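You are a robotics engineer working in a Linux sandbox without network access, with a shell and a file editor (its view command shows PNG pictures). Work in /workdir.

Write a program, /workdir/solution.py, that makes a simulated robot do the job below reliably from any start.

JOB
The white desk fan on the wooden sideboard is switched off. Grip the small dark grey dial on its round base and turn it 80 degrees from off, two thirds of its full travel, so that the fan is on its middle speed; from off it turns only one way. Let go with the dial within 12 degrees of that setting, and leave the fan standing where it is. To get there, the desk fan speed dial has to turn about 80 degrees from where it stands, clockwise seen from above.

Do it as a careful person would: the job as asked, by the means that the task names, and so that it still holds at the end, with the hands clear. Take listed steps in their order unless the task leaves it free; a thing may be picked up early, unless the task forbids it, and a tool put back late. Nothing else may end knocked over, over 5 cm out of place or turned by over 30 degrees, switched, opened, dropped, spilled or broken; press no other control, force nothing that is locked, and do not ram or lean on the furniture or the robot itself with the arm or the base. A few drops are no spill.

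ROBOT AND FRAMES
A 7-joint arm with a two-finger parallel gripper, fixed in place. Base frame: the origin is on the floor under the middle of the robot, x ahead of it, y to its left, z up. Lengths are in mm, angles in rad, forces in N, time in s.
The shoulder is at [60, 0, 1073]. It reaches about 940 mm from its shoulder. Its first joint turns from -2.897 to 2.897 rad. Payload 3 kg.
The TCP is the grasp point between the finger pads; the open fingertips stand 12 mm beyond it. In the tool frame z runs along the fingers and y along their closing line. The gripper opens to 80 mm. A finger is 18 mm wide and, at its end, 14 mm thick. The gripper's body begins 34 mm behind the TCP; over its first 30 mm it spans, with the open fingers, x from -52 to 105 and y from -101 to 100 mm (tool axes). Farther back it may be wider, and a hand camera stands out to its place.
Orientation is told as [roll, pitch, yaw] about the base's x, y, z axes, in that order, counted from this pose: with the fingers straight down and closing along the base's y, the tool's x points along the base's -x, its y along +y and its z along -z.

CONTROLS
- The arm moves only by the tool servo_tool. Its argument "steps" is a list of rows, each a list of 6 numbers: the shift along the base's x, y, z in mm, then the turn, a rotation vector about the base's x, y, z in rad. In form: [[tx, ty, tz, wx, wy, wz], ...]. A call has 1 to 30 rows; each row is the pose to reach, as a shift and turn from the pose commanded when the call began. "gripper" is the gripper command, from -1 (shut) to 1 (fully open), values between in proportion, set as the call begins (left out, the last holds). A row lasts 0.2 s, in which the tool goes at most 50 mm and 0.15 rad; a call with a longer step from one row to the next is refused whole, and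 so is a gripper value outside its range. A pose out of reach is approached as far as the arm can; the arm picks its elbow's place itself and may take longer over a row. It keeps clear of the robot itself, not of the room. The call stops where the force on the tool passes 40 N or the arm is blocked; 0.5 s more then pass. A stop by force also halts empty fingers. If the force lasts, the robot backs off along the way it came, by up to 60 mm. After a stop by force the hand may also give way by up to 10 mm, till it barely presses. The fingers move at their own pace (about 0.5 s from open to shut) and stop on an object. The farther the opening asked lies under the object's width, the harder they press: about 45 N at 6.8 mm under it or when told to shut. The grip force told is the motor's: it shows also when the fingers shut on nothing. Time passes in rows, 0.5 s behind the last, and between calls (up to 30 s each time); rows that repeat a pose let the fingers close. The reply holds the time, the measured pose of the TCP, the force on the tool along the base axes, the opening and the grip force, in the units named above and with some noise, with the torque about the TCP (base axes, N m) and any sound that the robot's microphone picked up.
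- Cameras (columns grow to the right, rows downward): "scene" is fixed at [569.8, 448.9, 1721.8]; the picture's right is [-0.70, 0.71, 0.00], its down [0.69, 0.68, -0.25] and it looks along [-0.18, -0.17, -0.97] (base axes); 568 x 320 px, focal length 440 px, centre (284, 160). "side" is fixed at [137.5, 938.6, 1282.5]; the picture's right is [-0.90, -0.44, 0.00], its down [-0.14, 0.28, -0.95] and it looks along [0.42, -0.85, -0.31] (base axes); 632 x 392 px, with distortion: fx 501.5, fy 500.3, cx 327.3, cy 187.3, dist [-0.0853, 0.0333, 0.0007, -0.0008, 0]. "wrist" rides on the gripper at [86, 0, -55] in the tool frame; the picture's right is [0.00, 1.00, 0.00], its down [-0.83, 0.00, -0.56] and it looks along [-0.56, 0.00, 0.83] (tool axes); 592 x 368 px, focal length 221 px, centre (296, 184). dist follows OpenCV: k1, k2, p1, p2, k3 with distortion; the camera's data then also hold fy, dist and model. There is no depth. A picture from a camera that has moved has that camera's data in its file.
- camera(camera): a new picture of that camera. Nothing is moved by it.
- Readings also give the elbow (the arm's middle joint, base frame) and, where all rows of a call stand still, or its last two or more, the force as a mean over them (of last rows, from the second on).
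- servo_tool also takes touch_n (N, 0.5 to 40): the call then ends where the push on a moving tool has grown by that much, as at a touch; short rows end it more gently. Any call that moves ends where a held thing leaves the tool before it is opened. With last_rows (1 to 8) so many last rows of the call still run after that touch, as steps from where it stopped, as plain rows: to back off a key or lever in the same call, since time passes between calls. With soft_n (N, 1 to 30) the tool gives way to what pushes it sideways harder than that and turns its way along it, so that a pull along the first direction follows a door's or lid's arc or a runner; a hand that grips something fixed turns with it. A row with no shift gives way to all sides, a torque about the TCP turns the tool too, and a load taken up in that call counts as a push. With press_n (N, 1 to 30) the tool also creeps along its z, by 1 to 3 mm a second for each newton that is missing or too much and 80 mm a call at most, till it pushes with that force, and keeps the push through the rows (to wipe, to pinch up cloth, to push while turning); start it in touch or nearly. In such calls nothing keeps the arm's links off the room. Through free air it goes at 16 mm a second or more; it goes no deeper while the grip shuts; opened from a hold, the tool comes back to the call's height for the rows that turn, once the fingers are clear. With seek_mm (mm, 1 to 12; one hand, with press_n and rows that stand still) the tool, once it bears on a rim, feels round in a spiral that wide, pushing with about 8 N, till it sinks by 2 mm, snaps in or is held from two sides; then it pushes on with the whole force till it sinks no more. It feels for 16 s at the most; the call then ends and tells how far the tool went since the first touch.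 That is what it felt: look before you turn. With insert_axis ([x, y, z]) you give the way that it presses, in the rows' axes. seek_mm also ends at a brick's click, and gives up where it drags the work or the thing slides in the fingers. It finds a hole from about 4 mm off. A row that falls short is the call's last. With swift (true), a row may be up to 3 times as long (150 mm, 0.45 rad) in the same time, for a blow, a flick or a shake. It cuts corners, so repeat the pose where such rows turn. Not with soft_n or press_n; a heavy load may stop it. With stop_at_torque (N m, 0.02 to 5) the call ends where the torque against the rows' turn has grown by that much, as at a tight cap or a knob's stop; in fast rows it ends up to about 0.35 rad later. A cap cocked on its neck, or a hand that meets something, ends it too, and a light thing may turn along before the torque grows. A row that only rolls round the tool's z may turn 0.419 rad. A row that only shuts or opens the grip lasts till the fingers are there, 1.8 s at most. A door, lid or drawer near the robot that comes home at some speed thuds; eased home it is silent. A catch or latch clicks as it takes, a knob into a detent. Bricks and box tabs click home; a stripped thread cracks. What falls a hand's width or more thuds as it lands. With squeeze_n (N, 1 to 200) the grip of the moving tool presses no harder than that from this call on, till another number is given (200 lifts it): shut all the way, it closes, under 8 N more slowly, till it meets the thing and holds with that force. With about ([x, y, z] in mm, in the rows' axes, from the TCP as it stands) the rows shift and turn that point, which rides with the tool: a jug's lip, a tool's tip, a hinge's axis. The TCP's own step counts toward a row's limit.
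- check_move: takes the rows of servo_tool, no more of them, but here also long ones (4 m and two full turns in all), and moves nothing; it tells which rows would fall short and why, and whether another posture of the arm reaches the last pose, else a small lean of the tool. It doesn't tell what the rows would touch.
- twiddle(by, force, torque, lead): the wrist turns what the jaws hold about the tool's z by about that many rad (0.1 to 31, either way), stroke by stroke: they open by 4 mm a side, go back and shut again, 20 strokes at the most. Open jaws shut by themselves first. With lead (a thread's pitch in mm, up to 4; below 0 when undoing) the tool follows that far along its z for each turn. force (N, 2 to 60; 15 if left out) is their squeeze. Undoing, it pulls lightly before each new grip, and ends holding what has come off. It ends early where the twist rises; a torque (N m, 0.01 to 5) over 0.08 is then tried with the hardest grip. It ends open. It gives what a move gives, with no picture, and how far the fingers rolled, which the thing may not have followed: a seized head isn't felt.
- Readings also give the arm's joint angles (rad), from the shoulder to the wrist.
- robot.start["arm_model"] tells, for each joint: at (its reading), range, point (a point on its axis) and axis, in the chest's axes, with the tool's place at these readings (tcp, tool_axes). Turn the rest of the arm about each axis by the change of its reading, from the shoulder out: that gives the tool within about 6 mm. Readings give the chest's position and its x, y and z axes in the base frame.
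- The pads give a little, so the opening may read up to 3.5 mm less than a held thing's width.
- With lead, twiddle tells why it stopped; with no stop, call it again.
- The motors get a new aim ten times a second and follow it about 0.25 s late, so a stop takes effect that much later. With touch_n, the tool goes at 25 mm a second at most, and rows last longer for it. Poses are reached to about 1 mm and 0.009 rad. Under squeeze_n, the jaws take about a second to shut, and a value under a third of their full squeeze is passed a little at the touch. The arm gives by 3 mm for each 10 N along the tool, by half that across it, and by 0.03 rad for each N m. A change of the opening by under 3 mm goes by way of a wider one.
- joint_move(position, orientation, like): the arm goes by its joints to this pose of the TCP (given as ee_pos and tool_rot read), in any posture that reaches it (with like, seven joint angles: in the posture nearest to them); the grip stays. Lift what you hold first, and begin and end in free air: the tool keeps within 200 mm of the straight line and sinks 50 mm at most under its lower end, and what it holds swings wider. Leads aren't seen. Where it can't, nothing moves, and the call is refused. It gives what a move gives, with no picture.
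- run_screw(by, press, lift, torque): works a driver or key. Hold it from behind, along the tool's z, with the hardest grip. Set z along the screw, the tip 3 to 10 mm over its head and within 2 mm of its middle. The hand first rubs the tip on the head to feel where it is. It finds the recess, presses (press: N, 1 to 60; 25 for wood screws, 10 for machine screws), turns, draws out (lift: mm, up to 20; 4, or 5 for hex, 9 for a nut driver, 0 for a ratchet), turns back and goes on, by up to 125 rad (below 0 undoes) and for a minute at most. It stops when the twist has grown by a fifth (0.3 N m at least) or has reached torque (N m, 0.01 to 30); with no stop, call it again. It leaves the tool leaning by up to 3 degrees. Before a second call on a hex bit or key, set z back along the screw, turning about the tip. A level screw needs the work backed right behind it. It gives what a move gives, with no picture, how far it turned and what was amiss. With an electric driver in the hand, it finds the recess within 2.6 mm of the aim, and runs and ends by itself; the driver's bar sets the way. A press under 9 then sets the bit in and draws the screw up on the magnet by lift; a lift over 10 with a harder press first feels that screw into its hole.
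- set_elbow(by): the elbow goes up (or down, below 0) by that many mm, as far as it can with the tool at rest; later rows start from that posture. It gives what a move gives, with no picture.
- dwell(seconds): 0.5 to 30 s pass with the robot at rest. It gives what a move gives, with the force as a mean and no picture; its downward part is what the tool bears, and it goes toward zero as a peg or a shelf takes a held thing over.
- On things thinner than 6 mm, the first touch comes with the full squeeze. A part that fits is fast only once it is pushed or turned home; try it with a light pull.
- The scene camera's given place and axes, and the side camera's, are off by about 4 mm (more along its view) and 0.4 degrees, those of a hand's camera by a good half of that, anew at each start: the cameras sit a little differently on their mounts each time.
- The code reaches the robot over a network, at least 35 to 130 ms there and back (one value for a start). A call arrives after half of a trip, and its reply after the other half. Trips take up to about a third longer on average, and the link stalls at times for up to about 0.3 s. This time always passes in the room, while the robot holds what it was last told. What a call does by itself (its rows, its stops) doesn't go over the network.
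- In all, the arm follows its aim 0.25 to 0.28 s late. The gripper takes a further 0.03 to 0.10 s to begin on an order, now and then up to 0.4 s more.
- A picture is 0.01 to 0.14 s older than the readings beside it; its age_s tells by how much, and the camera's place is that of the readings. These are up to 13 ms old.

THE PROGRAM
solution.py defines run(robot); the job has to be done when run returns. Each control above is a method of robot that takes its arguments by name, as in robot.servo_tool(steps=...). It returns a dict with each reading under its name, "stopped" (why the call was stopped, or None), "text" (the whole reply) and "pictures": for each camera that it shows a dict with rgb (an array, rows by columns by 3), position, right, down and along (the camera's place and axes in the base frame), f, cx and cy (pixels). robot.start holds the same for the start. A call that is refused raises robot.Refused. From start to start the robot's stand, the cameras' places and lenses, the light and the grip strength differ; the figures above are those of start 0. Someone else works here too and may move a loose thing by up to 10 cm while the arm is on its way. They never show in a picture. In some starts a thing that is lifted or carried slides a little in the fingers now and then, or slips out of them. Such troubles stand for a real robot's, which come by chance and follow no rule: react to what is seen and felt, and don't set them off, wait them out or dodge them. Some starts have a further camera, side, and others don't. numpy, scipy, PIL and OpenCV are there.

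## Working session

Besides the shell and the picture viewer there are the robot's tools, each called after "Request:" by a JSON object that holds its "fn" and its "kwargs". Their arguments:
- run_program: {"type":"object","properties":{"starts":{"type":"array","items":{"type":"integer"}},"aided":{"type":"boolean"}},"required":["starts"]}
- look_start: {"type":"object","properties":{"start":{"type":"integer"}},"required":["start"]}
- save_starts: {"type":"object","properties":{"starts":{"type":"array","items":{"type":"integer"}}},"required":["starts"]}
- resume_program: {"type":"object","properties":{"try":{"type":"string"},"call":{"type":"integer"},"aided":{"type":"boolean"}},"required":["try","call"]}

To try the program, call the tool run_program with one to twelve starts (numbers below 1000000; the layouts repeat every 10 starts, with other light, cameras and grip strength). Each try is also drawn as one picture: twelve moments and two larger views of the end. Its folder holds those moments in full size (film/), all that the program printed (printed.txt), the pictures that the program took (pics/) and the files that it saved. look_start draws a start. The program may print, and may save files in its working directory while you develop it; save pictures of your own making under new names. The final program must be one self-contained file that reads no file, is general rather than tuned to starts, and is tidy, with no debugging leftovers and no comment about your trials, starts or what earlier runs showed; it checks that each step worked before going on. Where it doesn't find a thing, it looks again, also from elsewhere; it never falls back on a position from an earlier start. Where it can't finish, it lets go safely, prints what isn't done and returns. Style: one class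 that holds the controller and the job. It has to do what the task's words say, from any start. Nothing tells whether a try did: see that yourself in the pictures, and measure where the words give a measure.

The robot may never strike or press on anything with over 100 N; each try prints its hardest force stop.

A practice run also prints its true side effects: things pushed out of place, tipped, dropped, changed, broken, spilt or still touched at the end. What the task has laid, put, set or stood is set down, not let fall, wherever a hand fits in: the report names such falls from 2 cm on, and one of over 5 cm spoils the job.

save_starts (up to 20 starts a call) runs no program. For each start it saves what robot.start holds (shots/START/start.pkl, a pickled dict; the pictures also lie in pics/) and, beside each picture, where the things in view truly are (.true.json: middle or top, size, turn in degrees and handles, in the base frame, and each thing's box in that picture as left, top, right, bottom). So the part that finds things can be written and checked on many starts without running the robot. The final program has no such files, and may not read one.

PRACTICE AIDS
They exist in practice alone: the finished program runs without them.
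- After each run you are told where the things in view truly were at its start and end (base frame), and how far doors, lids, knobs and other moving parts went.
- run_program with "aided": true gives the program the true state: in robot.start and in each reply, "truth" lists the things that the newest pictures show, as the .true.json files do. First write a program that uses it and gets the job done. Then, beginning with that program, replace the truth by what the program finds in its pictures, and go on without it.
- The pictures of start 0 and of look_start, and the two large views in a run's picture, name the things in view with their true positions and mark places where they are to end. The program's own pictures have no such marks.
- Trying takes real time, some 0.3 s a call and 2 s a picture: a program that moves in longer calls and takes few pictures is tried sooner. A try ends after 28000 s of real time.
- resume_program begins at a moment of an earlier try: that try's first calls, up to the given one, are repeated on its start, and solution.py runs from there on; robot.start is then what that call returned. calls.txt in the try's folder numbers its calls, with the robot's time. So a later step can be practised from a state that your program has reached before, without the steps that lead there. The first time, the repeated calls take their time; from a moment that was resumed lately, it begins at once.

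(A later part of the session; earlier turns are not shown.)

Request:
{"fn": "run_program", "kwargs": {"starts": [1,0,5,2,4,6,8], "aided": false}}

```text
start 1: the program ran to its end; ended at 72 s after 33 calls; force stops 0; side effects: none; picture: runs/012_start1/film.png
truly, at the start (base frame, mm): desk fan speed dial middle [513.0, 370.0, 867.0], turned to 0.0 degrees (shut 0.0, open 120.0); wicker basket middle [618.0, -50.0, 885.0], turned -86.0 degrees; desk fan vanes middle [541.0, 370.0, 1085.0], turned to 0.0 degrees (shut 0.0, open 180.0); desk fan middle [583.0, 370.0, 1019.0], turned -90.0 degrees
truly, at the end (base frame, mm): desk fan speed dial middle [512.0, 370.0, 867.0], turned to 79.6 degrees (shut 0.0, open 120.0); desk fan vanes middle [541.0, 370.0, 1085.0], turned to 38202.7 degrees (shut 0.0, open 180.0); desk fan middle [583.0, 370.0, 1019.0], turned -90.0 degrees
truly, parts that move: desk fan speed dial turns from 0 (shut) to 120 (open) degrees: 0 at the start, 0 to 79.7 on the way, 79.6 at the end; desk fan vanes turns from 0 (shut) to 180 (open) degrees: 0 at the start, 0 to 38202.7 on the way, 38202.7 at the end; left sideboard door turns from 0 (shut) to 108 (open) degrees: 0 at the start, 0 to 0 on the way, 0 at the end
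mode toward
look [321. 371. 977.] [515.5, 370.8, 854.2, 0.2]
look [388. 370. 903.] [514.2, 370.5, 855.9, 0.2]
    [520. 393. 887.] F [-2.3, 0.4, -1.7] M [-0.08, -0.19, 0.05] w 80.2 0.1 stopped in row 5: the force on the tool changed by as much as was asked; the commanded pose now lies on the row's line, as far along as the tool got
look [469. 412. 901.] [511.8, 370.7, 856.0, -0.9]
look [455. 357. 886.] [512.5, 370.4, 856.7, 0.6]
look [459. 395. 886.] [512.7, 371.0, 856.6, -0.7]
look [456. 357. 885.] [512.4, 370.3, 856.7, 0.6]
look [460. 396. 886.] [512.7, 370.7, 856.8, -0.8]
look [456. 356. 886.] [512.1, 370.5, 856.6, 0.6]
Done: the dial stands about 79 degrees from off and the hand is clear.

start 0: the program ran to its end; ended at 72 s after 33 calls; force stops 0; side effects: none; picture: runs/012_start0/film.png
truly, at the start (base frame, mm): desk fan speed dial middle [563.0, 420.0, 867.0], turned to 0.0 degrees (shut 0.0, open 120.0); desk fan vanes middle [591.0, 420.0, 1085.0], turned to 0.0 degrees (shut 0.0, open 180.0); desk fan middle [633.0, 420.0, 1019.0], turned -90.0 degrees
truly, at the end (base frame, mm): desk fan speed dial middle [563.0, 420.0, 867.0], turned to 79.9 degrees (shut 0.0, open 120.0); desk fan vanes middle [591.0, 420.0, 1085.0], turned to 36231.2 degrees (shut 0.0, open 180.0); desk fan middle [633.0, 420.0, 1019.0], turned -90.0 degrees
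truly, parts that move: desk fan speed dial turns from 0 (shut) to 120 (open) degrees: 0 at the start, 0 to 79.9 on the way, 79.9 at the end; desk fan vanes turns from 0 (shut) to 180 (open) degrees: 0 at the start, 0 to 36231.2 on the way, 36231.2 at the end; left sideboard door turns from 0 (shut) to 108 (open) degrees: 0 at the start, 0 to 0 on the way, 0 at the end
mode toward
look [376. 417. 977.] [565.9, 420.5, 854.1, 0.1]
look [440. 421. 902.] [564.6, 420.4, 856.1, 0.1]
    [570. 441. 888.] F [-0.5, 0.5, -0.2] M [-0.02, -0.06, -0.03] w 80.0 0.0 stopped in row 5: the force on the tool changed by as much as was asked; the commanded pose now lies on the row's line, as far along as the tool got
look [517. 463. 902.] [563.2, 419.8, 856.1, -1.1]
look [506. 407. 886.] [562.8, 420.2, 856.6, 0.5]
look [510. 444. 886.] [563.2, 420.0, 856.5, -0.7]
look [507. 406. 886.] [562.9, 420.0, 856.6, 0.7]
look [511. 444. 886.] [563.3, 419.7, 856.6, -0.6]
look [507. 406. 886.] [562.8, 419.6, 856.7, 0.8]
Done: the dial stands about 79 degrees from off and the hand is clear.

start 5: the program ran to its end; ended at 73 s after 33 calls; force stops 0; side effects: none; picture: runs/012_start5/film.png
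truly, at the start (base frame, mm): desk fan speed dial middle [513.0, 320.0, 867.0], turned to 0.0 degrees (shut 0.0, open 120.0); desk fan vanes middle [541.0, 320.0, 1085.0], turned to 0.0 degrees (shut 0.0, open 180.0)
truly, at the end (base frame, mm): desk fan speed dial middle [513.0, 320.0, 867.0], turned to 79.8 degrees (shut 0.0, open 120.0); desk fan vanes middle [541.0, 320.0, 1085.0], turned to 37545.5 degrees (shut 0.0, open 180.0); desk fan middle [583.0, 320.0, 1019.0], turned -90.0 degrees
truly, parts that move: desk fan speed dial turns from 0 (shut) to 120 (open) degrees: 0 at the start, 0 to 79.8 on the way, 79.8 at the end; desk fan vanes turns from 0 (shut) to 180 (open) degrees: 0 at the start, 0 to 37545.5 on the way, 37545.5 at the end; left sideboard door turns from 0 (shut) to 108 (open) degrees: 0 at the start, 0 to 0 on the way, 0 at the end
mode toward
look [320. 321. 980.] [513.6, 320.7, 853.4, 0.4]
look [389. 320. 903.] [513.4, 320.3, 855.7, 0.5]
    [520. 342. 887.] F [-2.8, 1.7, -2.2] M [-0.19, -0.33, 0.02] w 79.9 0.1 stopped in row 5: the force on the tool changed by as much as was asked; the commanded pose now lies on the row's line, as far along as the tool got
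look [467. 363. 901.] [511.6, 320.2, 856.0, -0.6]
look [457. 307. 885.] [512.6, 320.0, 856.3, 0.8]
look [460. 345. 886.] [512.0, 320.5, 856.7, -0.3]
look [456. 305. 886.] [512.7, 320.3, 856.2, 0.8]
look [460. 345. 886.] [511.8, 320.4, 856.7, -0.2]
look [456. 305. 886.] [512.5, 320.4, 856.4, 0.7]
Done: the dial stands about 79 degrees from off and the hand is clear.

start 2: the program ran to its end; ended at 86 s after 42 calls; force stops 0; side effects: none; picture: runs/012_start2/film.png
truly, at the start (base frame, mm): desk fan speed dial middle [513.0, 320.0, 867.0], turned to 0.0 degrees (shut 0.0, open 120.0); desk fan vanes middle [541.0, 320.0, 1085.0], turned to 0.0 degrees (shut 0.0, open 180.0); desk fan middle [583.0, 320.0, 1019.0], turned -90.0 degrees
truly, at the end (base frame, mm): desk fan speed dial middle [513.0, 319.0, 867.0], turned to 78.5 degrees (shut 0.0, open 120.0); desk fan vanes middle [541.0, 319.0, 1085.0], turned to 86494.1 degrees (shut 0.0, open 180.0); desk fan middle [583.0, 319.0, 1019.0], turned -90.0 degrees
truly, parts that move: desk fan speed dial turns from 0 (shut) to 120 (open) degrees: 0 at the start, 0 to 78.5 on the way, 78.5 at the end; desk fan vanes turns from 0 (shut) to 180 (open) degrees: 0 at the start, 0 to 86494.1 on the way, 86494.1 at the end; left sideboard door turns from 0 (shut) to 108 (open) degrees: 0 at the start, 0 to 0 on the way, 0 at the end
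mode preturned
look [324. 322. 975.] [515.8, 318.9, 854.4, -0.3]
look [388. 320. 903.] [514.4, 319.3, 856.9, -0.3]
look [462. 345. 886.] [512.2, 319.5, 857.0, -1.1]
look [457. 305. 887.] [513.4, 319.7, 857.1, 0.1]
look [460. 344. 887.] [512.1, 318.5, 857.1, -0.9]
look [456. 304. 886.] [513.0, 319.1, 857.1, 0.4]
look [461. 344. 886.] [512.0, 318.6, 857.2, -0.9]
look [454. 304. 887.] [513.2, 318.7, 856.9, 0.5]
look [461. 345. 887.] [512.3, 318.1, 857.1, -0.8]
look [456. 304. 887.] [513.0, 318.6, 857.3, 0.5]
Done: the dial stands about 79 degrees from off and the hand is clear.

start 4: the program ran to its end; ended at 91 s after 41 calls; force stops 0; side effects: none; picture: runs/012_start4/film.png
truly, at the start (base frame, mm): desk fan speed dial middle [513.0, 370.0, 867.0], turned to 0.0 degrees (shut 0.0, open 120.0); desk fan vanes middle [541.0, 370.0, 1085.0], turned to 0.0 degrees (shut 0.0, open 180.0); desk fan middle [583.0, 370.0, 1019.0], turned -90.0 degrees
truly, at the end (base frame, mm): desk fan speed dial middle [513.0, 370.0, 867.0], turned to 80.1 degrees (shut 0.0, open 120.0); desk fan vanes middle [541.0, 370.0, 1085.0], turned to 36863.1 degrees (shut 0.0, open 180.0); desk fan middle [583.0, 370.0, 1019.0], turned -90.0 degrees
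truly, parts that move: desk fan speed dial turns from 0 (shut) to 120 (open) degrees: 0 at the start, 0 to 80.1 on the way, 80.1 at the end; desk fan vanes turns from 0 (shut) to 180 (open) degrees: 0 at the start, 0 to 36863.1 on the way, 36863.1 at the end; left sideboard door turns from 0 (shut) to 108 (open) degrees: 0 at the start, 0 to 0 on the way, 0 at the end
mode short
look [323. 373. 982.] [514.8, 369.1, 852.8, -0.6]
look [389. 370. 900.] [514.0, 369.6, 855.3, -0.5]
look [461. 395. 885.] [512.3, 370.0, 856.1, -1.0]
look [456. 356. 886.] [513.0, 370.1, 856.1, -0.1]
look [426. 396. 884.] [513.3, 369.8, 856.0, -1.0]
look [457. 356. 886.] [512.9, 370.1, 856.0, -0.0]
look [460. 394. 886.] [512.6, 369.9, 856.2, -1.0]
look [456. 356. 886.] [513.0, 370.1, 856.0, 0.0]
look [460. 395. 885.] [512.4, 369.6, 856.2, -1.1]
look [456. 356. 885.] [513.1, 369.9, 855.9, 0.0]
Done: the dial stands about 78 degrees from off and the hand is clear.

start 6: the program ran to its end; ended at 82 s after 39 calls; force stops 0; side effects: none; picture: runs/012_start6/film.png
truly, at the start (base frame, mm): desk fan speed dial middle [563.0, 420.0, 867.0], turned to 0.0 degrees (shut 0.0, open 120.0); desk fan vanes middle [591.0, 420.0, 1085.0], turned to 0.0 degrees (shut 0.0, open 180.0); desk fan middle [633.0, 420.0, 1019.0], turned -90.0 degrees
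truly, at the end (base frame, mm): desk fan speed dial middle [563.0, 420.0, 867.0], turned to 80.1 degrees (shut 0.0, open 120.0); desk fan vanes middle [591.0, 420.0, 1085.0], turned to 38051.1 degrees (shut 0.0, open 180.0); desk fan middle [633.0, 420.0, 1019.0], turned -90.0 degrees
truly, parts that move: desk fan speed dial turns from 0 (shut) to 120 (open) degrees: 0 at the start, 0 to 80.1 on the way, 80.1 at the end; desk fan vanes turns from 0 (shut) to 180 (open) degrees: 0 at the start, 0 to 38051.1 on the way, 38051.1 at the end; left sideboard door turns from 0 (shut) to 108 (open) degrees: 0 at the start, 0 to 0 on the way, 0 at the end
mode deep
look [373. 419. 979.] [565.6, 420.5, 853.0, 0.1]
look [442. 420. 900.] [564.1, 420.3, 855.4, 0.2]
look [511. 445. 886.] [563.2, 420.5, 856.1, -0.6]
look [506. 404. 883.] [562.7, 419.7, 855.7, 0.8]
    [573. 418. 876.] F [-1.5, 0.5, 0.1] M [-0.11, -0.12, -0.03] w 56.2 0.0 stopped in row 17: the force on the tool changed by as much as was asked; the commanded pose now lies on the row's line, as far along as the tool got
look [540. 445. 886.] [562.5, 420.3, 855.9, -0.6]
look [509. 406. 884.] [562.8, 420.0, 856.0, 0.7]
look [510. 445. 885.] [562.9, 420.1, 856.1, -0.4]
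look [507. 404. 885.] [562.8, 419.6, 855.8, 0.9]
look [510. 444. 885.] [563.0, 420.3, 856.0, -0.4]
look [506. 404. 886.] [562.7, 419.9, 855.8, 0.8]
Done: the dial stands about 79 degrees from off and the hand is clear.

start 8: the program ran to its end; ended at 110 s after 52 calls; force stops 0; side effects: none; picture: runs/012_start8/film.png
truly, at the start (base frame, mm): desk fan speed dial middle [513.0, 320.0, 867.0], turned to 0.0 degrees (shut 0.0, open 120.0); desk fan vanes middle [541.0, 320.0, 1085.0], turned to 0.0 degrees (shut 0.0, open 180.0); wicker basket middle [618.0, -100.0, 885.0], turned -86.0 degrees; desk fan middle [583.0, 320.0, 1019.0], turned -90.0 degrees
truly, at the end (base frame, mm): desk fan speed dial middle [512.0, 318.0, 867.0], turned to 78.3 degrees (shut 0.0, open 120.0); desk fan vanes middle [541.0, 319.0, 1085.0], turned to 93342.1 degrees (shut 0.0, open 180.0); desk fan middle [582.0, 319.0, 1019.0], turned -89.0 degrees
truly, parts that move: desk fan speed dial turns from 0 (shut) to 120 (open) degrees: 0 at the start, 0 to 93.3 on the way, 78.3 at the end; desk fan vanes turns from 0 (shut) to 180 (open) degrees: 0 at the start, 0 to 93342.1 on the way, 93342.1 at the end; left sideboard door turns from 0 (shut) to 108 (open) degrees: 0 at the start, 0 to 0 on the way, 0 at the end
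mode over
look [316. 320. 973.] [516.0, 320.1, 855.7, 0.0]
look [389. 321. 903.] [514.3, 319.7, 857.4, 0.2]
look [463. 343. 888.] [513.1, 319.4, 857.6, -0.8]
look [457. 305. 886.] [512.6, 319.8, 857.5, 0.8]
look [459. 344. 887.] [512.9, 318.9, 857.8, -0.6]
look [458. 304. 888.] [512.5, 319.3, 857.5, 1.0]
look [459. 344. 888.] [512.7, 318.0, 857.6, -0.3]
look [456. 303. 887.] [512.5, 318.5, 857.5, 1.4]
look [460. 343. 887.] [512.5, 317.8, 857.6, -0.1]
look [457. 302. 887.] [512.1, 318.3, 857.5, 1.4]
look [459. 344. 888.] [512.6, 317.9, 857.7, -0.2]
look [457. 303. 888.] [512.3, 318.4, 857.5, 1.5]
Done: the dial stands about 80 degrees from off and the hand is clear.
```

```bash
cd /workdir && cp final_v3.py solution.py && python3 -m py_compile solution.py && grep -c "^class " solution.py; grep -nE "truth|open\(|pickle|Probe|MODES" solution.py; awk 'length>125{print FILENAME": "FNR": "length}' solution.py; sed -n 1,235p solution.py
```

```text
1
solution.py: 369: 129
solution.py: 403: 126
"""Turn the desk fan's speed dial 80 degrees clockwise from off.

The fan's cage hangs over the dial, so the hand comes in from the front, nearly level and with
its camera on top, and turns the dial in short strokes by swinging round the dial's axis.
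Lengths are in mm, forces in N and angles in degrees; only the tool's rotation vectors are in rad.
"""
import cv2
import numpy as np
from scipy.ndimage import gaussian_filter1d, map_coordinates
from scipy.optimize import least_squares
from scipy.spatial.transform import Rotation

UP = np.array([0.0, 0.0, 1.0])
FINGERS_DOWN = np.diag([-1.0, 1.0, -1.0])


class FanDialJob:
    """Finds the fan, turns its dial and checks the setting.

    A fan's place is [x, y, z, heading]: the foot of its dial and the direction from the dial
    to the stem. A bearing is the direction in which the fingers point, counted from that heading.
    """

    TURN, TOLERANCE = 80.0, 3.5
    MAX_STROKES = 8

    # The shape of the fan, measured from the foot of its dial.
    BASE_RADIUS, BASE_BEHIND, BASE_DROP = 110.0, 70.0, 36.0
    RIM_HEIGHT, RIM_INSET = 9.2, 2.5
    DIAL_RADIUS, DIAL_TAPER, DIAL_HEIGHT = 16.15, 0.05, 13.0
    MARK_HEIGHT, MARK_FROM, MARK_TO = 27.1, 7.0, 13.5

    # The edges of a finger pad that the wrist camera sees: from, to and outward, in tool axes.
    PAD_EDGES = (((7.6, 1.5, 9.8), (7.6, 8.5, 9.8), (0, 0, 1)),
                 ((7.6, 10.5, 7.8), (7.6, 10.5, -3.85), (0.3, 1, 0)),
                 ((4.6, 9.2, -5.85), (-7.6, 9.2, -5.85), (0, 1, -0.6)),
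                 ((-9.6, 1.5, -5.85), (-9.6, 7.5, -5.85), (0, 0, -1)),
                 ((-9.6, 0.75, -5.35), (-9.6, 0.75, -1.85), (0, -1, -0.3)))

    # The grip and the range of bearings for which the hand has room between the cage and the base.
    GRIP_HEIGHT, GRIP_TILT = 14.0, 75.0
    STROKE, STROKE_MIDDLE = 40.0, -5.0
    AJAR = 0.4
    TOUCH_FORCE, TORQUE_LIMIT = 8.0, 0.6

    # How far the fingers stand from the dial for a look.
    NEAR, FAR, CLEAR, CLEAR_TILT = 60.0, 130.0, 225.0, 60.0

    def __init__(self, robot):
        self.robot = robot
        self.reading = robot.start
        self.fan = None
        self.camera_shift, self.camera_match = np.zeros(3), 0.6
        self.squeeze = 20.0
        self.at_fan = False
        self.turned = 0.0

    # ------------------------------------------------------------------ the job

    def run(self):
        try:
            self.search()
            self.approach()
            self.turn_dial()
            self.hover(0, self.FAR, gripper=1)
            self.hover(0, self.CLEAR, self.CLEAR_TILT)
            print(f"Done: the dial stands about {self.turned:.0f} degrees from off and the hand is clear.")
        except (RuntimeError, self.robot.Refused) as trouble:
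            print(f"Not done: {trouble}. The dial is turned by about {self.turned:.0f} of {self.TURN:.0f} degrees.")
            self.let_go()

    def search(self):
        """Find the fan in the first pictures, or else by looking round from close to the robot."""
        for camera in ("wrist", "side"):
            if camera in self.robot.start["pictures"]:
                self.fan = self.find_fan(self.make_view(self.robot.start["pictures"][camera]))
                if self.fan is not None:
                    return
        position, axes = self.pose()
        radius = 280.0
        inward = min(1.0, radius / np.hypot(*position[:2]))
        self.move(position * [inward, inward, 1], axes)
        for yaw in (0, 30, 60, 90, 45, 15, -30, -60, -90):
            self.move(radius * self.level(yaw) + position[2] * UP, self.orient(yaw))
            if self.look():
                return
        raise RuntimeError("the fan was not found")

    def approach(self):
        """Roll the hand over well in front of the fan, then close in, looking again on the way."""
        foot, heading = self.fan[:3], self.fan[3]
        ahead = self.level(heading)
        front = foot - 250 * ahead + 230 * UP
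        position, _ = self.pose()
        self.move(position - max((position - front) @ ahead, 0) * ahead, self.orient(heading), gripper=1)
        self.move(front, self.orient(heading + 90))
        self.confirm_place(self.CLEAR, self.CLEAR_TILT, 40)
        self.at_fan = True
        self.confirm_place(self.FAR, self.GRIP_TILT, 15)

    def confirm_place(self, distance, tilt, tolerance):
        """Look from this distance until the fan is seen where it is expected."""
        for bearing in (0, -20, 15, 0, -10):
            expected = self.fan
            self.hover(bearing, distance, tilt)
            if self.look() and np.linalg.norm(self.fan[:3] - expected[:3]) < tolerance:
                return
        raise RuntimeError("the fan could not be made out on the way to it")

    def turn_dial(self):
        """Stroke and look in turn. The hand's swing counts only where the pictures bear it out."""
        self.turned = self.inspect()
        for _ in range(self.MAX_STROKES):
            self.turned += self.stroke(np.clip(self.TURN - self.turned, -self.STROKE, self.STROKE))
            seen = self.inspect()
            if abs(seen - self.turned) < 6:
                self.turned = (self.turned + seen) / 2
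            else:
                self.turned = seen
                self.squeeze = min(self.squeeze + 10, 45)
            if abs(self.TURN - self.turned) < self.TOLERANCE:
                return
        raise RuntimeError("the dial did not come to its setting")

    def inspect(self):
        """Measure the fan's place and return the dial's angle from off, by two looks that agree."""
        middle, half = self.STROKE_MIDDLE, self.STROKE / 2
        stands = [(middle - half, self.NEAR), (middle + half, self.NEAR), (middle, self.NEAR), (middle, self.FAR)]
        sightings = []
        for bearing, distance in 2 * stands:
            if not self.feel_to(bearing, distance):
                self.back_out(self.NEAR)
            view = self.look()
            angle = self.read_mark(view, self.fan) if view else None
            if angle is None:
                continue
            for fan, earlier in sightings[-2:]:
                if np.linalg.norm(self.fan[:3] - fan[:3]) < 4 and abs(angle - earlier) < 8:
                    self.fan = np.r_[(self.fan[:3] + fan[:3]) / 2, self.fan[3] + self.wrap(fan[3] - self.fan[3]) / 2]
                    return (angle + earlier) / 2
            sightings.append((self.fan, angle))
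        raise RuntimeError("the dial's setting could not be read")

    def stroke(self, swing):
        """Grip the dial, swing it clockwise and come out again. Return how far the hand carried it."""
        bearing = self.STROKE_MIDDLE + swing / 2
        carried = 0.0
        if self.feel_to(bearing, self.NEAR, gripper=self.AJAR) and self.feel_to(bearing, 0, step=3) and self.grip():
            _, before = self.pose()
            self.servo(np.zeros(3), -np.radians(swing) * UP, turn=0.06, stop_at_torque=self.TORQUE_LIMIT)
            _, after = self.pose()
            carried = -np.degrees(Rotation.from_matrix(after @ before.T).as_rotvec()[2])
        self.back_out(self.NEAR)
        return carried

    def grip(self):
        """Shut the fingers and tell whether they hold something as wide as the dial."""
        self.servo(np.zeros(3), np.zeros(3), hold=6, gripper=-1, squeeze_n=self.squeeze)
        return abs(self.reading["width"] - 2 * self.DIAL_RADIUS + 1.5) < 4

    def back_out(self, distance):
        """Open the fingers, unless they are open already, and draw them straight back."""
        for _ in range(4):
            if self.reading["width"] > 2 * self.DIAL_RADIUS + 15:
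                position, axes = self.pose()
                self.move(position - distance * axes[:, 2], axes, step=15)
                return
            self.servo(np.zeros(3), np.zeros(3), hold=3, gripper=self.AJAR)
        raise RuntimeError("the fingers did not open")

    def let_go(self):
        """Leave the fan safely when the job is broken off."""
        try:
            if self.at_fan:
                self.back_out(self.FAR)
        except (RuntimeError, self.robot.Refused) as trouble:
            print(f"The hand is not clear of the fan: {trouble}.")

    # ------------------------------------------------------------------ moving

    @staticmethod
    def level(angle):
        angle = np.radians(angle)
        return np.stack([np.cos(angle), np.sin(angle), np.zeros_like(angle)], -1)

    @staticmethod
    def wrap(angle):
        return (angle + 180) % 360 - 180

    @staticmethod
    def orient(yaw, tilt=0.0, roll=0.0):
        """Tool axes for fingers that are tilted up from the vertical toward yaw and rolled about themselves."""
        return Rotation.from_euler("zyz", [roll, -tilt, yaw], degrees=True).as_matrix() @ FINGERS_DOWN

    def pose(self):
        axes = Rotation.from_euler("xyz", self.reading["tool_rot"]).as_matrix() @ FINGERS_DOWN
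        return np.array(self.reading["ee_pos"], float), axes

    def stand(self, bearing, distance, tilt):
        """The pose in which the fingers point at the dial from this distance, with the camera on top."""
        axes = self.orient(self.fan[3] + bearing, tilt, 180)
        return self.fan[:3] + self.GRIP_HEIGHT * UP - distance * axes[:, 2], axes

    def servo(self, shift, spin, step=35.0, turn=0.12, hold=2, **options):
        """Shift and turn the tool evenly, in as many calls as it takes. Tell whether nothing stopped it."""
        count = int(np.ceil(max(np.linalg.norm(shift) / step, np.linalg.norm(spin) / turn, 1)))
        for done in range(0, count, 24):
            rows = [(np.r_[shift, spin] * (row + 1) / count).tolist() for row in range(min(24, count - done))]
            self.reading = self.robot.servo_tool(steps=rows + hold * rows[-1:], **options)
            if self.reading["stopped"]:
                return False
        return True

    def offset_to(self, position, axes):
        here, now = self.pose()
        return position - here, Rotation.from_matrix(axes @ now.T).as_rotvec()

    def try_move(self, position, axes, **options):
        """Go straight to a pose and tell whether the tool got there."""
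        free = self.servo(*self.offset_to(position, axes), **options)
        shift, spin = self.offset_to(position, axes)
        return free and np.linalg.norm(shift) < 6 and np.linalg.norm(spin) < 0.06

    def move(self, position, axes, **options):
        if not self.try_move(position, axes, **options):
            raise RuntimeError(f"the hand did not get to its place ({self.reading['stopped'] or 'out of reach'})")

    def hover(self, bearing, distance, tilt=GRIP_TILT, **options):
        self.move(*self.stand(bearing, distance, tilt), **options)

    def feel_to(self, bearing, distance, **options):
        """Move slowly close to the fan, stopping at any touch. Tell whether the hand got there."""
        return self.try_move(*self.stand(bearing, distance, self.GRIP_TILT), touch_n=self.TOUCH_FORCE, **options)

    # ------------------------------------------------------------------ seeing
```

Request:
{"fn": "run_program", "kwargs": {"starts": [310,4521,73412,853,96004,515,240716,3377,618,70929,55551,808082], "aided": false}}

```text
start 310: the program ran to its end; ended at 69 s after 32 calls; force stops 0; side effects: none; picture: runs/013_start310/film.png
truly, at the start (base frame, mm): desk fan speed dial middle [563.0, 420.0, 867.0], turned to 0.0 degrees (shut 0.0, open 120.0); desk fan vanes middle [591.0, 420.0, 1085.0], turned to 0.0 degrees (shut 0.0, open 180.0); desk fan middle [633.0, 420.0, 1019.0], turned -90.0 degrees
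truly, at the end (base frame, mm): desk fan speed dial middle [563.0, 419.0, 867.0], turned to 79.9 degrees (shut 0.0, open 120.0); desk fan vanes middle [591.0, 420.0, 1085.0], turned to 38546.7 degrees (shut 0.0, open 180.0); desk fan middle [633.0, 420.0, 1019.0], turned -90.0 degrees
truly, parts that move: desk fan speed dial turns from 0 (shut) to 120 (open) degrees: 0 at the start, 0 to 80.2 on the way, 79.9 at the end; desk fan vanes turns from 0 (shut) to 180 (open) degrees: 0 at the start, 0 to 38546.7 on the way, 38546.7 at the end; left sideboard door turns from 0 (shut) to 108 (open) degrees: 0 at the start, 0 to 0 on the way, 0 at the end
Done: the dial stands about 79 degrees from off and the hand is clear.

start 4521: the program ran to its end; ended at 66 s after 32 calls; force stops 0; side effects: none; picture: runs/013_start4521/film.png
truly, at the start (base frame, mm): desk fan speed dial middle [513.0, 370.0, 867.0], turned to 0.0 degrees (shut 0.0, open 120.0); desk fan vanes middle [541.0, 370.0, 1085.0], turned to 0.0 degrees (shut 0.0, open 180.0); desk fan middle [583.0, 370.0, 1019.0], turned -90.0 degrees; wicker basket middle [618.0, -50.0, 885.0], turned -86.0 degrees
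truly, at the end (base frame, mm): desk fan speed dial middle [513.0, 370.0, 867.0], turned to 79.7 degrees (shut 0.0, open 120.0); desk fan vanes middle [541.0, 370.0, 1085.0], turned to 35624.5 degrees (shut 0.0, open 180.0); desk fan middle [583.0, 370.0, 1019.0], turned -90.0 degrees
truly, parts that move: desk fan speed dial turns from 0 (shut) to 120 (open) degrees: 0 at the start, 0 to 79.7 on the way, 79.7 at the end; desk fan vanes turns from 0 (shut) to 180 (open) degrees: 0 at the start, 0 to 35624.5 on the way, 35624.5 at the end; left sideboard door turns from 0 (shut) to 108 (open) degrees: 0 at the start, 0 to 0 on the way, 0 at the end
Done: the dial stands about 78 degrees from off and the hand is clear.

start 73412: the program ran to its end; ended at 66 s after 32 calls; force stops 0; side effects: none; picture: runs/013_start73412/film.png
truly, at the start (base frame, mm): desk fan speed dial middle [513.0, 320.0, 867.0], turned to 0.0 degrees (shut 0.0, open 120.0); desk fan vanes middle [541.0, 320.0, 1085.0], turned to 0.0 degrees (shut 0.0, open 180.0); desk fan middle [583.0, 320.0, 1019.0], turned -90.0 degrees
truly, at the end (base frame, mm): desk fan speed dial middle [513.0, 320.0, 867.0], turned to 80.1 degrees (shut 0.0, open 120.0); desk fan vanes middle [541.0, 320.0, 1085.0], turned to 83363.9 degrees (shut 0.0, open 180.0); desk fan middle [583.0, 320.0, 1019.0], turned -90.0 degrees
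truly, parts that move: desk fan speed dial turns from 0 (shut) to 120 (open) degrees: 0 at the start, 0 to 80.1 on the way, 80.1 at the end; desk fan vanes turns from 0 (shut) to 180 (open) degrees: 0 at the start, 0 to 83363.9 on the way, 83363.9 at the end; left sideboard door turns from 0 (shut) to 108 (open) degrees: 0 at the start, 0 to 0 on the way, 0 at the end
Done: the dial stands about 80 degrees from off and the hand is clear.

start 853: the program ran to its end; ended at 67 s after 32 calls; force stops 0; side effects: none; picture: runs/013_start853/film.png
truly, at the start (base frame, mm): desk fan speed dial middle [563.0, 420.0, 867.0], turned to 0.0 degrees (shut 0.0, open 120.0); desk fan vanes middle [591.0, 420.0, 1085.0], turned to 0.0 degrees (shut 0.0, open 180.0); desk fan middle [633.0, 420.0, 1019.0], turned -90.0 degrees
truly, at the end (base frame, mm): desk fan speed dial middle [563.0, 420.0, 867.0], turned to 80.0 degrees (shut 0.0, open 120.0); desk fan vanes middle [591.0, 420.0, 1085.0], turned to 37090.6 degrees (shut 0.0, open 180.0); desk fan middle [633.0, 420.0, 1019.0], turned -90.0 degrees
truly, parts that move: desk fan speed dial turns from 0 (shut) to 120 (open) degrees: 0 at the start, 0 to 80 on the way, 80 at the end; desk fan vanes turns from 0 (shut) to 180 (open) degrees: 0 at the start, 0 to 37090.6 on the way, 37090.6 at the end; left sideboard door turns from 0 (shut) to 108 (open) degrees: 0 at the start, 0 to 0 on the way, 0 at the end
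Done: the dial stands about 79 degrees from off and the hand is clear.

start 96004: the program ran to its end; ended at 67 s after 32 calls; force stops 0; side effects: none; picture: runs/013_start96004/film.png
truly, at the start (base frame, mm): desk fan speed dial middle [513.0, 370.0, 867.0], turned to 0.0 degrees (shut 0.0, open 120.0); desk fan vanes middle [541.0, 370.0, 1085.0], turned to 0.0 degrees (shut 0.0, open 180.0); desk fan middle [583.0, 370.0, 1019.0], turned -90.0 degrees
truly, at the end (base frame, mm): desk fan speed dial middle [513.0, 370.0, 867.0], turned to 79.8 degrees (shut 0.0, open 120.0); desk fan vanes middle [541.0, 370.0, 1085.0], turned to 36585.1 degrees (shut 0.0, open 180.0); desk fan middle [583.0, 370.0, 1019.0], turned -90.0 degrees
truly, parts that move: desk fan speed dial turns from 0 (shut) to 120 (open) degrees: 0 at the start, 0 to 79.8 on the way, 79.8 at the end; desk fan vanes turns from 0 (shut) to 180 (open) degrees: 0 at the start, 0 to 36585.1 on the way, 36585.1 at the end; left sideboard door turns from 0 (shut) to 108 (open) degrees: 0 at the start, 0 to 0 on the way, 0 at the end
Done: the dial stands about 79 degrees from off and the hand is clear.

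start 515: the program ran to its end; ended at 73 s after 32 calls; force stops 0; side effects: none; picture: runs/013_start515/film.png
truly, at the start (base frame, mm): desk fan speed dial middle [513.0, 320.0, 867.0], turned to 0.0 degrees (shut 0.0, open 120.0); desk fan vanes middle [541.0, 320.0, 1085.0], turned to 0.0 degrees (shut 0.0, open 180.0); wicker basket middle [618.0, -100.0, 885.0], turned -86.0 degrees; desk fan plug middle [838.0, 160.0, 960.0], turned -90.0 degrees; desk fan middle [583.0, 320.0, 1019.0], turned -90.0 degrees
truly, at the end (base frame, mm): desk fan speed dial middle [513.0, 320.0, 867.0], turned to 79.9 degrees (shut 0.0, open 120.0); desk fan vanes middle [541.0, 320.0, 1085.0], turned to 87919.0 degrees (shut 0.0, open 180.0); desk fan middle [583.0, 320.0, 1019.0], turned -90.0 degrees
truly, parts that move: desk fan speed dial turns from 0 (shut) to 120 (open) degrees: 0 at the start, 0 to 79.9 on the way, 79.9 at the end; desk fan vanes turns from 0 (shut) to 180 (open) degrees: 0 at the start, 0 to 87919 on the way, 87919 at the end; left sideboard door turns from 0 (shut) to 108 (open) degrees: 0 at the start, 0 to 0 on the way, 0 at the end
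Done: the dial stands about 79 degrees from off and the hand is clear.

start 240716: the program ran to its end; ended at 66 s after 32 calls; force stops 0; side effects: none; picture: runs/013_start240716/film.png
truly, at the start (base frame, mm): desk fan speed dial middle [563.0, 420.0, 867.0], turned to 0.0 degrees (shut 0.0, open 120.0); desk fan vanes middle [591.0, 420.0, 1085.0], turned to 0.0 degrees (shut 0.0, open 180.0); desk fan middle [633.0, 420.0, 1019.0], turned -90.0 degrees; wicker basket middle [668.0, 0.0, 885.0], turned -86.0 degrees
truly, at the end (base frame, mm): desk fan speed dial middle [563.0, 420.0, 867.0], turned to 80.2 degrees (shut 0.0, open 120.0); desk fan vanes middle [591.0, 420.0, 1085.0], turned to 36483.9 degrees (shut 0.0, open 180.0); desk fan middle [633.0, 420.0, 1019.0], turned -90.0 degrees
truly, parts that move: desk fan speed dial turns from 0 (shut) to 120 (open) degrees: 0 at the start, 0 to 80.2 on the way, 80.2 at the end; desk fan vanes turns from 0 (shut) to 180 (open) degrees: 0 at the start, 0 to 36483.9 on the way, 36483.9 at the end; left sideboard door turns from 0 (shut) to 108 (open) degrees: 0 at the start, 0 to 0 on the way, 0 at the end
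Done: the dial stands about 79 degrees from off and the hand is clear.

start 3377: the program ran to its end; ended at 68 s after 32 calls; force stops 0; side effects: none; picture: runs/013_start3377/film.png
truly, at the start (base frame, mm): desk fan speed dial middle [513.0, 370.0, 867.0], turned to 0.0 degrees (shut 0.0, open 120.0); desk fan vanes middle [541.0, 370.0, 1085.0], turned to 0.0 degrees (shut 0.0, open 180.0); desk fan middle [583.0, 370.0, 1019.0], turned -90.0 degrees
truly, at the end (base frame, mm): desk fan speed dial middle [513.0, 370.0, 867.0], turned to 80.2 degrees (shut 0.0, open 120.0); desk fan vanes middle [541.0, 370.0, 1085.0], turned to 85206.7 degrees (shut 0.0, open 180.0); desk fan middle [583.0, 370.0, 1019.0], turned -90.0 degrees
truly, parts that move: desk fan speed dial turns from 0 (shut) to 120 (open) degrees: 0 at the start, 0 to 80.2 on the way, 80.2 at the end; desk fan vanes turns from 0 (shut) to 180 (open) degrees: 0 at the start, 0 to 85206.7 on the way, 85206.7 at the end; left sideboard door turns from 0 (shut) to 108 (open) degrees: 0 at the start, 0 to 0 on the way, 0 at the end
Done: the dial stands about 79 degrees from off and the hand is clear.

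start 618: the program ran to its end; ended at 65 s after 32 calls; force stops 0; side effects: none; picture: runs/013_start618/film.png
truly, at the start (base frame, mm): desk fan speed dial middle [513.0, 320.0, 867.0], turned to 0.0 degrees (shut 0.0, open 120.0); desk fan vanes middle [541.0, 320.0, 1085.0], turned to 0.0 degrees (shut 0.0, open 180.0); desk fan middle [583.0, 320.0, 1019.0], turned -90.0 degrees
truly, at the end (base frame, mm): desk fan speed dial middle [513.0, 320.0, 867.0], turned to 80.0 degrees (shut 0.0, open 120.0); desk fan vanes middle [541.0, 320.0, 1085.0], turned to 79060.7 degrees (shut 0.0, open 180.0); desk fan middle [583.0, 320.0, 1019.0], turned -90.0 degrees
truly, parts that move: desk fan speed dial turns from 0 (shut) to 120 (open) degrees: 0 at the start, 0 to 80 on the way, 80 at the end; desk fan vanes turns from 0 (shut) to 180 (open) degrees: 0 at the start, 0 to 79060.7 on the way, 79060.7 at the end; left sideboard door turns from 0 (shut) to 108 (open) degrees: 0 at the start, 0 to 0 on the way, 0 at the end
Done: the dial stands about 78 degrees from off and the hand is clear.

start 70929: the program ran to its end; ended at 67 s after 32 calls; force stops 0; side effects: none; picture: runs/013_start70929/film.png
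truly, at the start (base frame, mm): desk fan speed dial middle [513.0, 370.0, 867.0], turned to 0.0 degrees (shut 0.0, open 120.0); desk fan vanes middle [541.0, 370.0, 1085.0], turned to 0.0 degrees (shut 0.0, open 180.0); desk fan middle [583.0, 370.0, 1019.0], turned -90.0 degrees
truly, at the end (base frame, mm): desk fan speed dial middle [513.0, 370.0, 867.0], turned to 80.0 degrees (shut 0.0, open 120.0); desk fan vanes middle [541.0, 370.0, 1085.0], turned to 36669.0 degrees (shut 0.0, open 180.0); desk fan middle [583.0, 370.0, 1019.0], turned -90.0 degrees
truly, parts that move: desk fan speed dial turns from 0 (shut) to 120 (open) degrees: 0 at the start, 0 to 80 on the way, 80 at the end; desk fan vanes turns from 0 (shut) to 180 (open) degrees: 0 at the start, 0 to 36669 on the way, 36669 at the end; left sideboard door turns from 0 (shut) to 108 (open) degrees: 0 at the start, 0 to 0 on the way, 0 at the end
Done: the dial stands about 81 degrees from off and the hand is clear.

start 55551: the program ran to its end; ended at 65 s after 32 calls; force stops 0; side effects: none; picture: runs/013_start55551/film.png
truly, at the start (base frame, mm): desk fan speed dial middle [513.0, 370.0, 867.0], turned to 0.0 degrees (shut 0.0, open 120.0)
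truly, at the end (base frame, mm): desk fan speed dial middle [513.0, 370.0, 867.0], turned to 79.6 degrees (shut 0.0, open 120.0); desk fan vanes middle [541.0, 370.0, 1085.0], turned to 35902.6 degrees (shut 0.0, open 180.0); desk fan middle [583.0, 370.0, 1019.0], turned -90.0 degrees
truly, parts that move: desk fan speed dial turns from 0 (shut) to 120 (open) degrees: 0 at the start, 0 to 79.6 on the way, 79.6 at the end; desk fan vanes turns from 0 (shut) to 180 (open) degrees: 0 at the start, 0 to 35902.6 on the way, 35902.6 at the end; left sideboard door turns from 0 (shut) to 108 (open) degrees: 0 at the start, 0 to 0 on the way, 0 at the end
Done: the dial stands about 80 degrees from off and the hand is clear.

start 808082: the program ran to its end; ended at 67 s after 32 calls; force stops 0; side effects: none; picture: runs/013_start808082/film.png
truly, at the start (base frame, mm): desk fan speed dial middle [513.0, 320.0, 867.0], turned to 0.0 degrees (shut 0.0, open 120.0); desk fan vanes middle [541.0, 320.0, 1085.0], turned to 0.0 degrees (shut 0.0, open 180.0); desk fan middle [583.0, 320.0, 1019.0], turned -90.0 degrees
truly, at the end (base frame, mm): desk fan speed dial middle [512.0, 320.0, 867.0], turned to 80.0 degrees (shut 0.0, open 120.0); desk fan vanes middle [541.0, 320.0, 1085.0], turned to 37014.8 degrees (shut 0.0, open 180.0); desk fan middle [583.0, 320.0, 1019.0], turned -90.0 degrees
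truly, parts that move: desk fan speed dial turns from 0 (shut) to 120 (open) degrees: 0 at the start, 0 to 80 on the way, 80 at the end; desk fan vanes turns from 0 (shut) to 180 (open) degrees: 0 at the start, 0 to 37014.8 on the way, 37014.8 at the end; left sideboard door turns from 0 (shut) to 108 (open) degrees: 0 at the start, 0 to 0 on the way, 0 at the end
Done: the dial stands about 79 degrees from off and the hand is clear.
```

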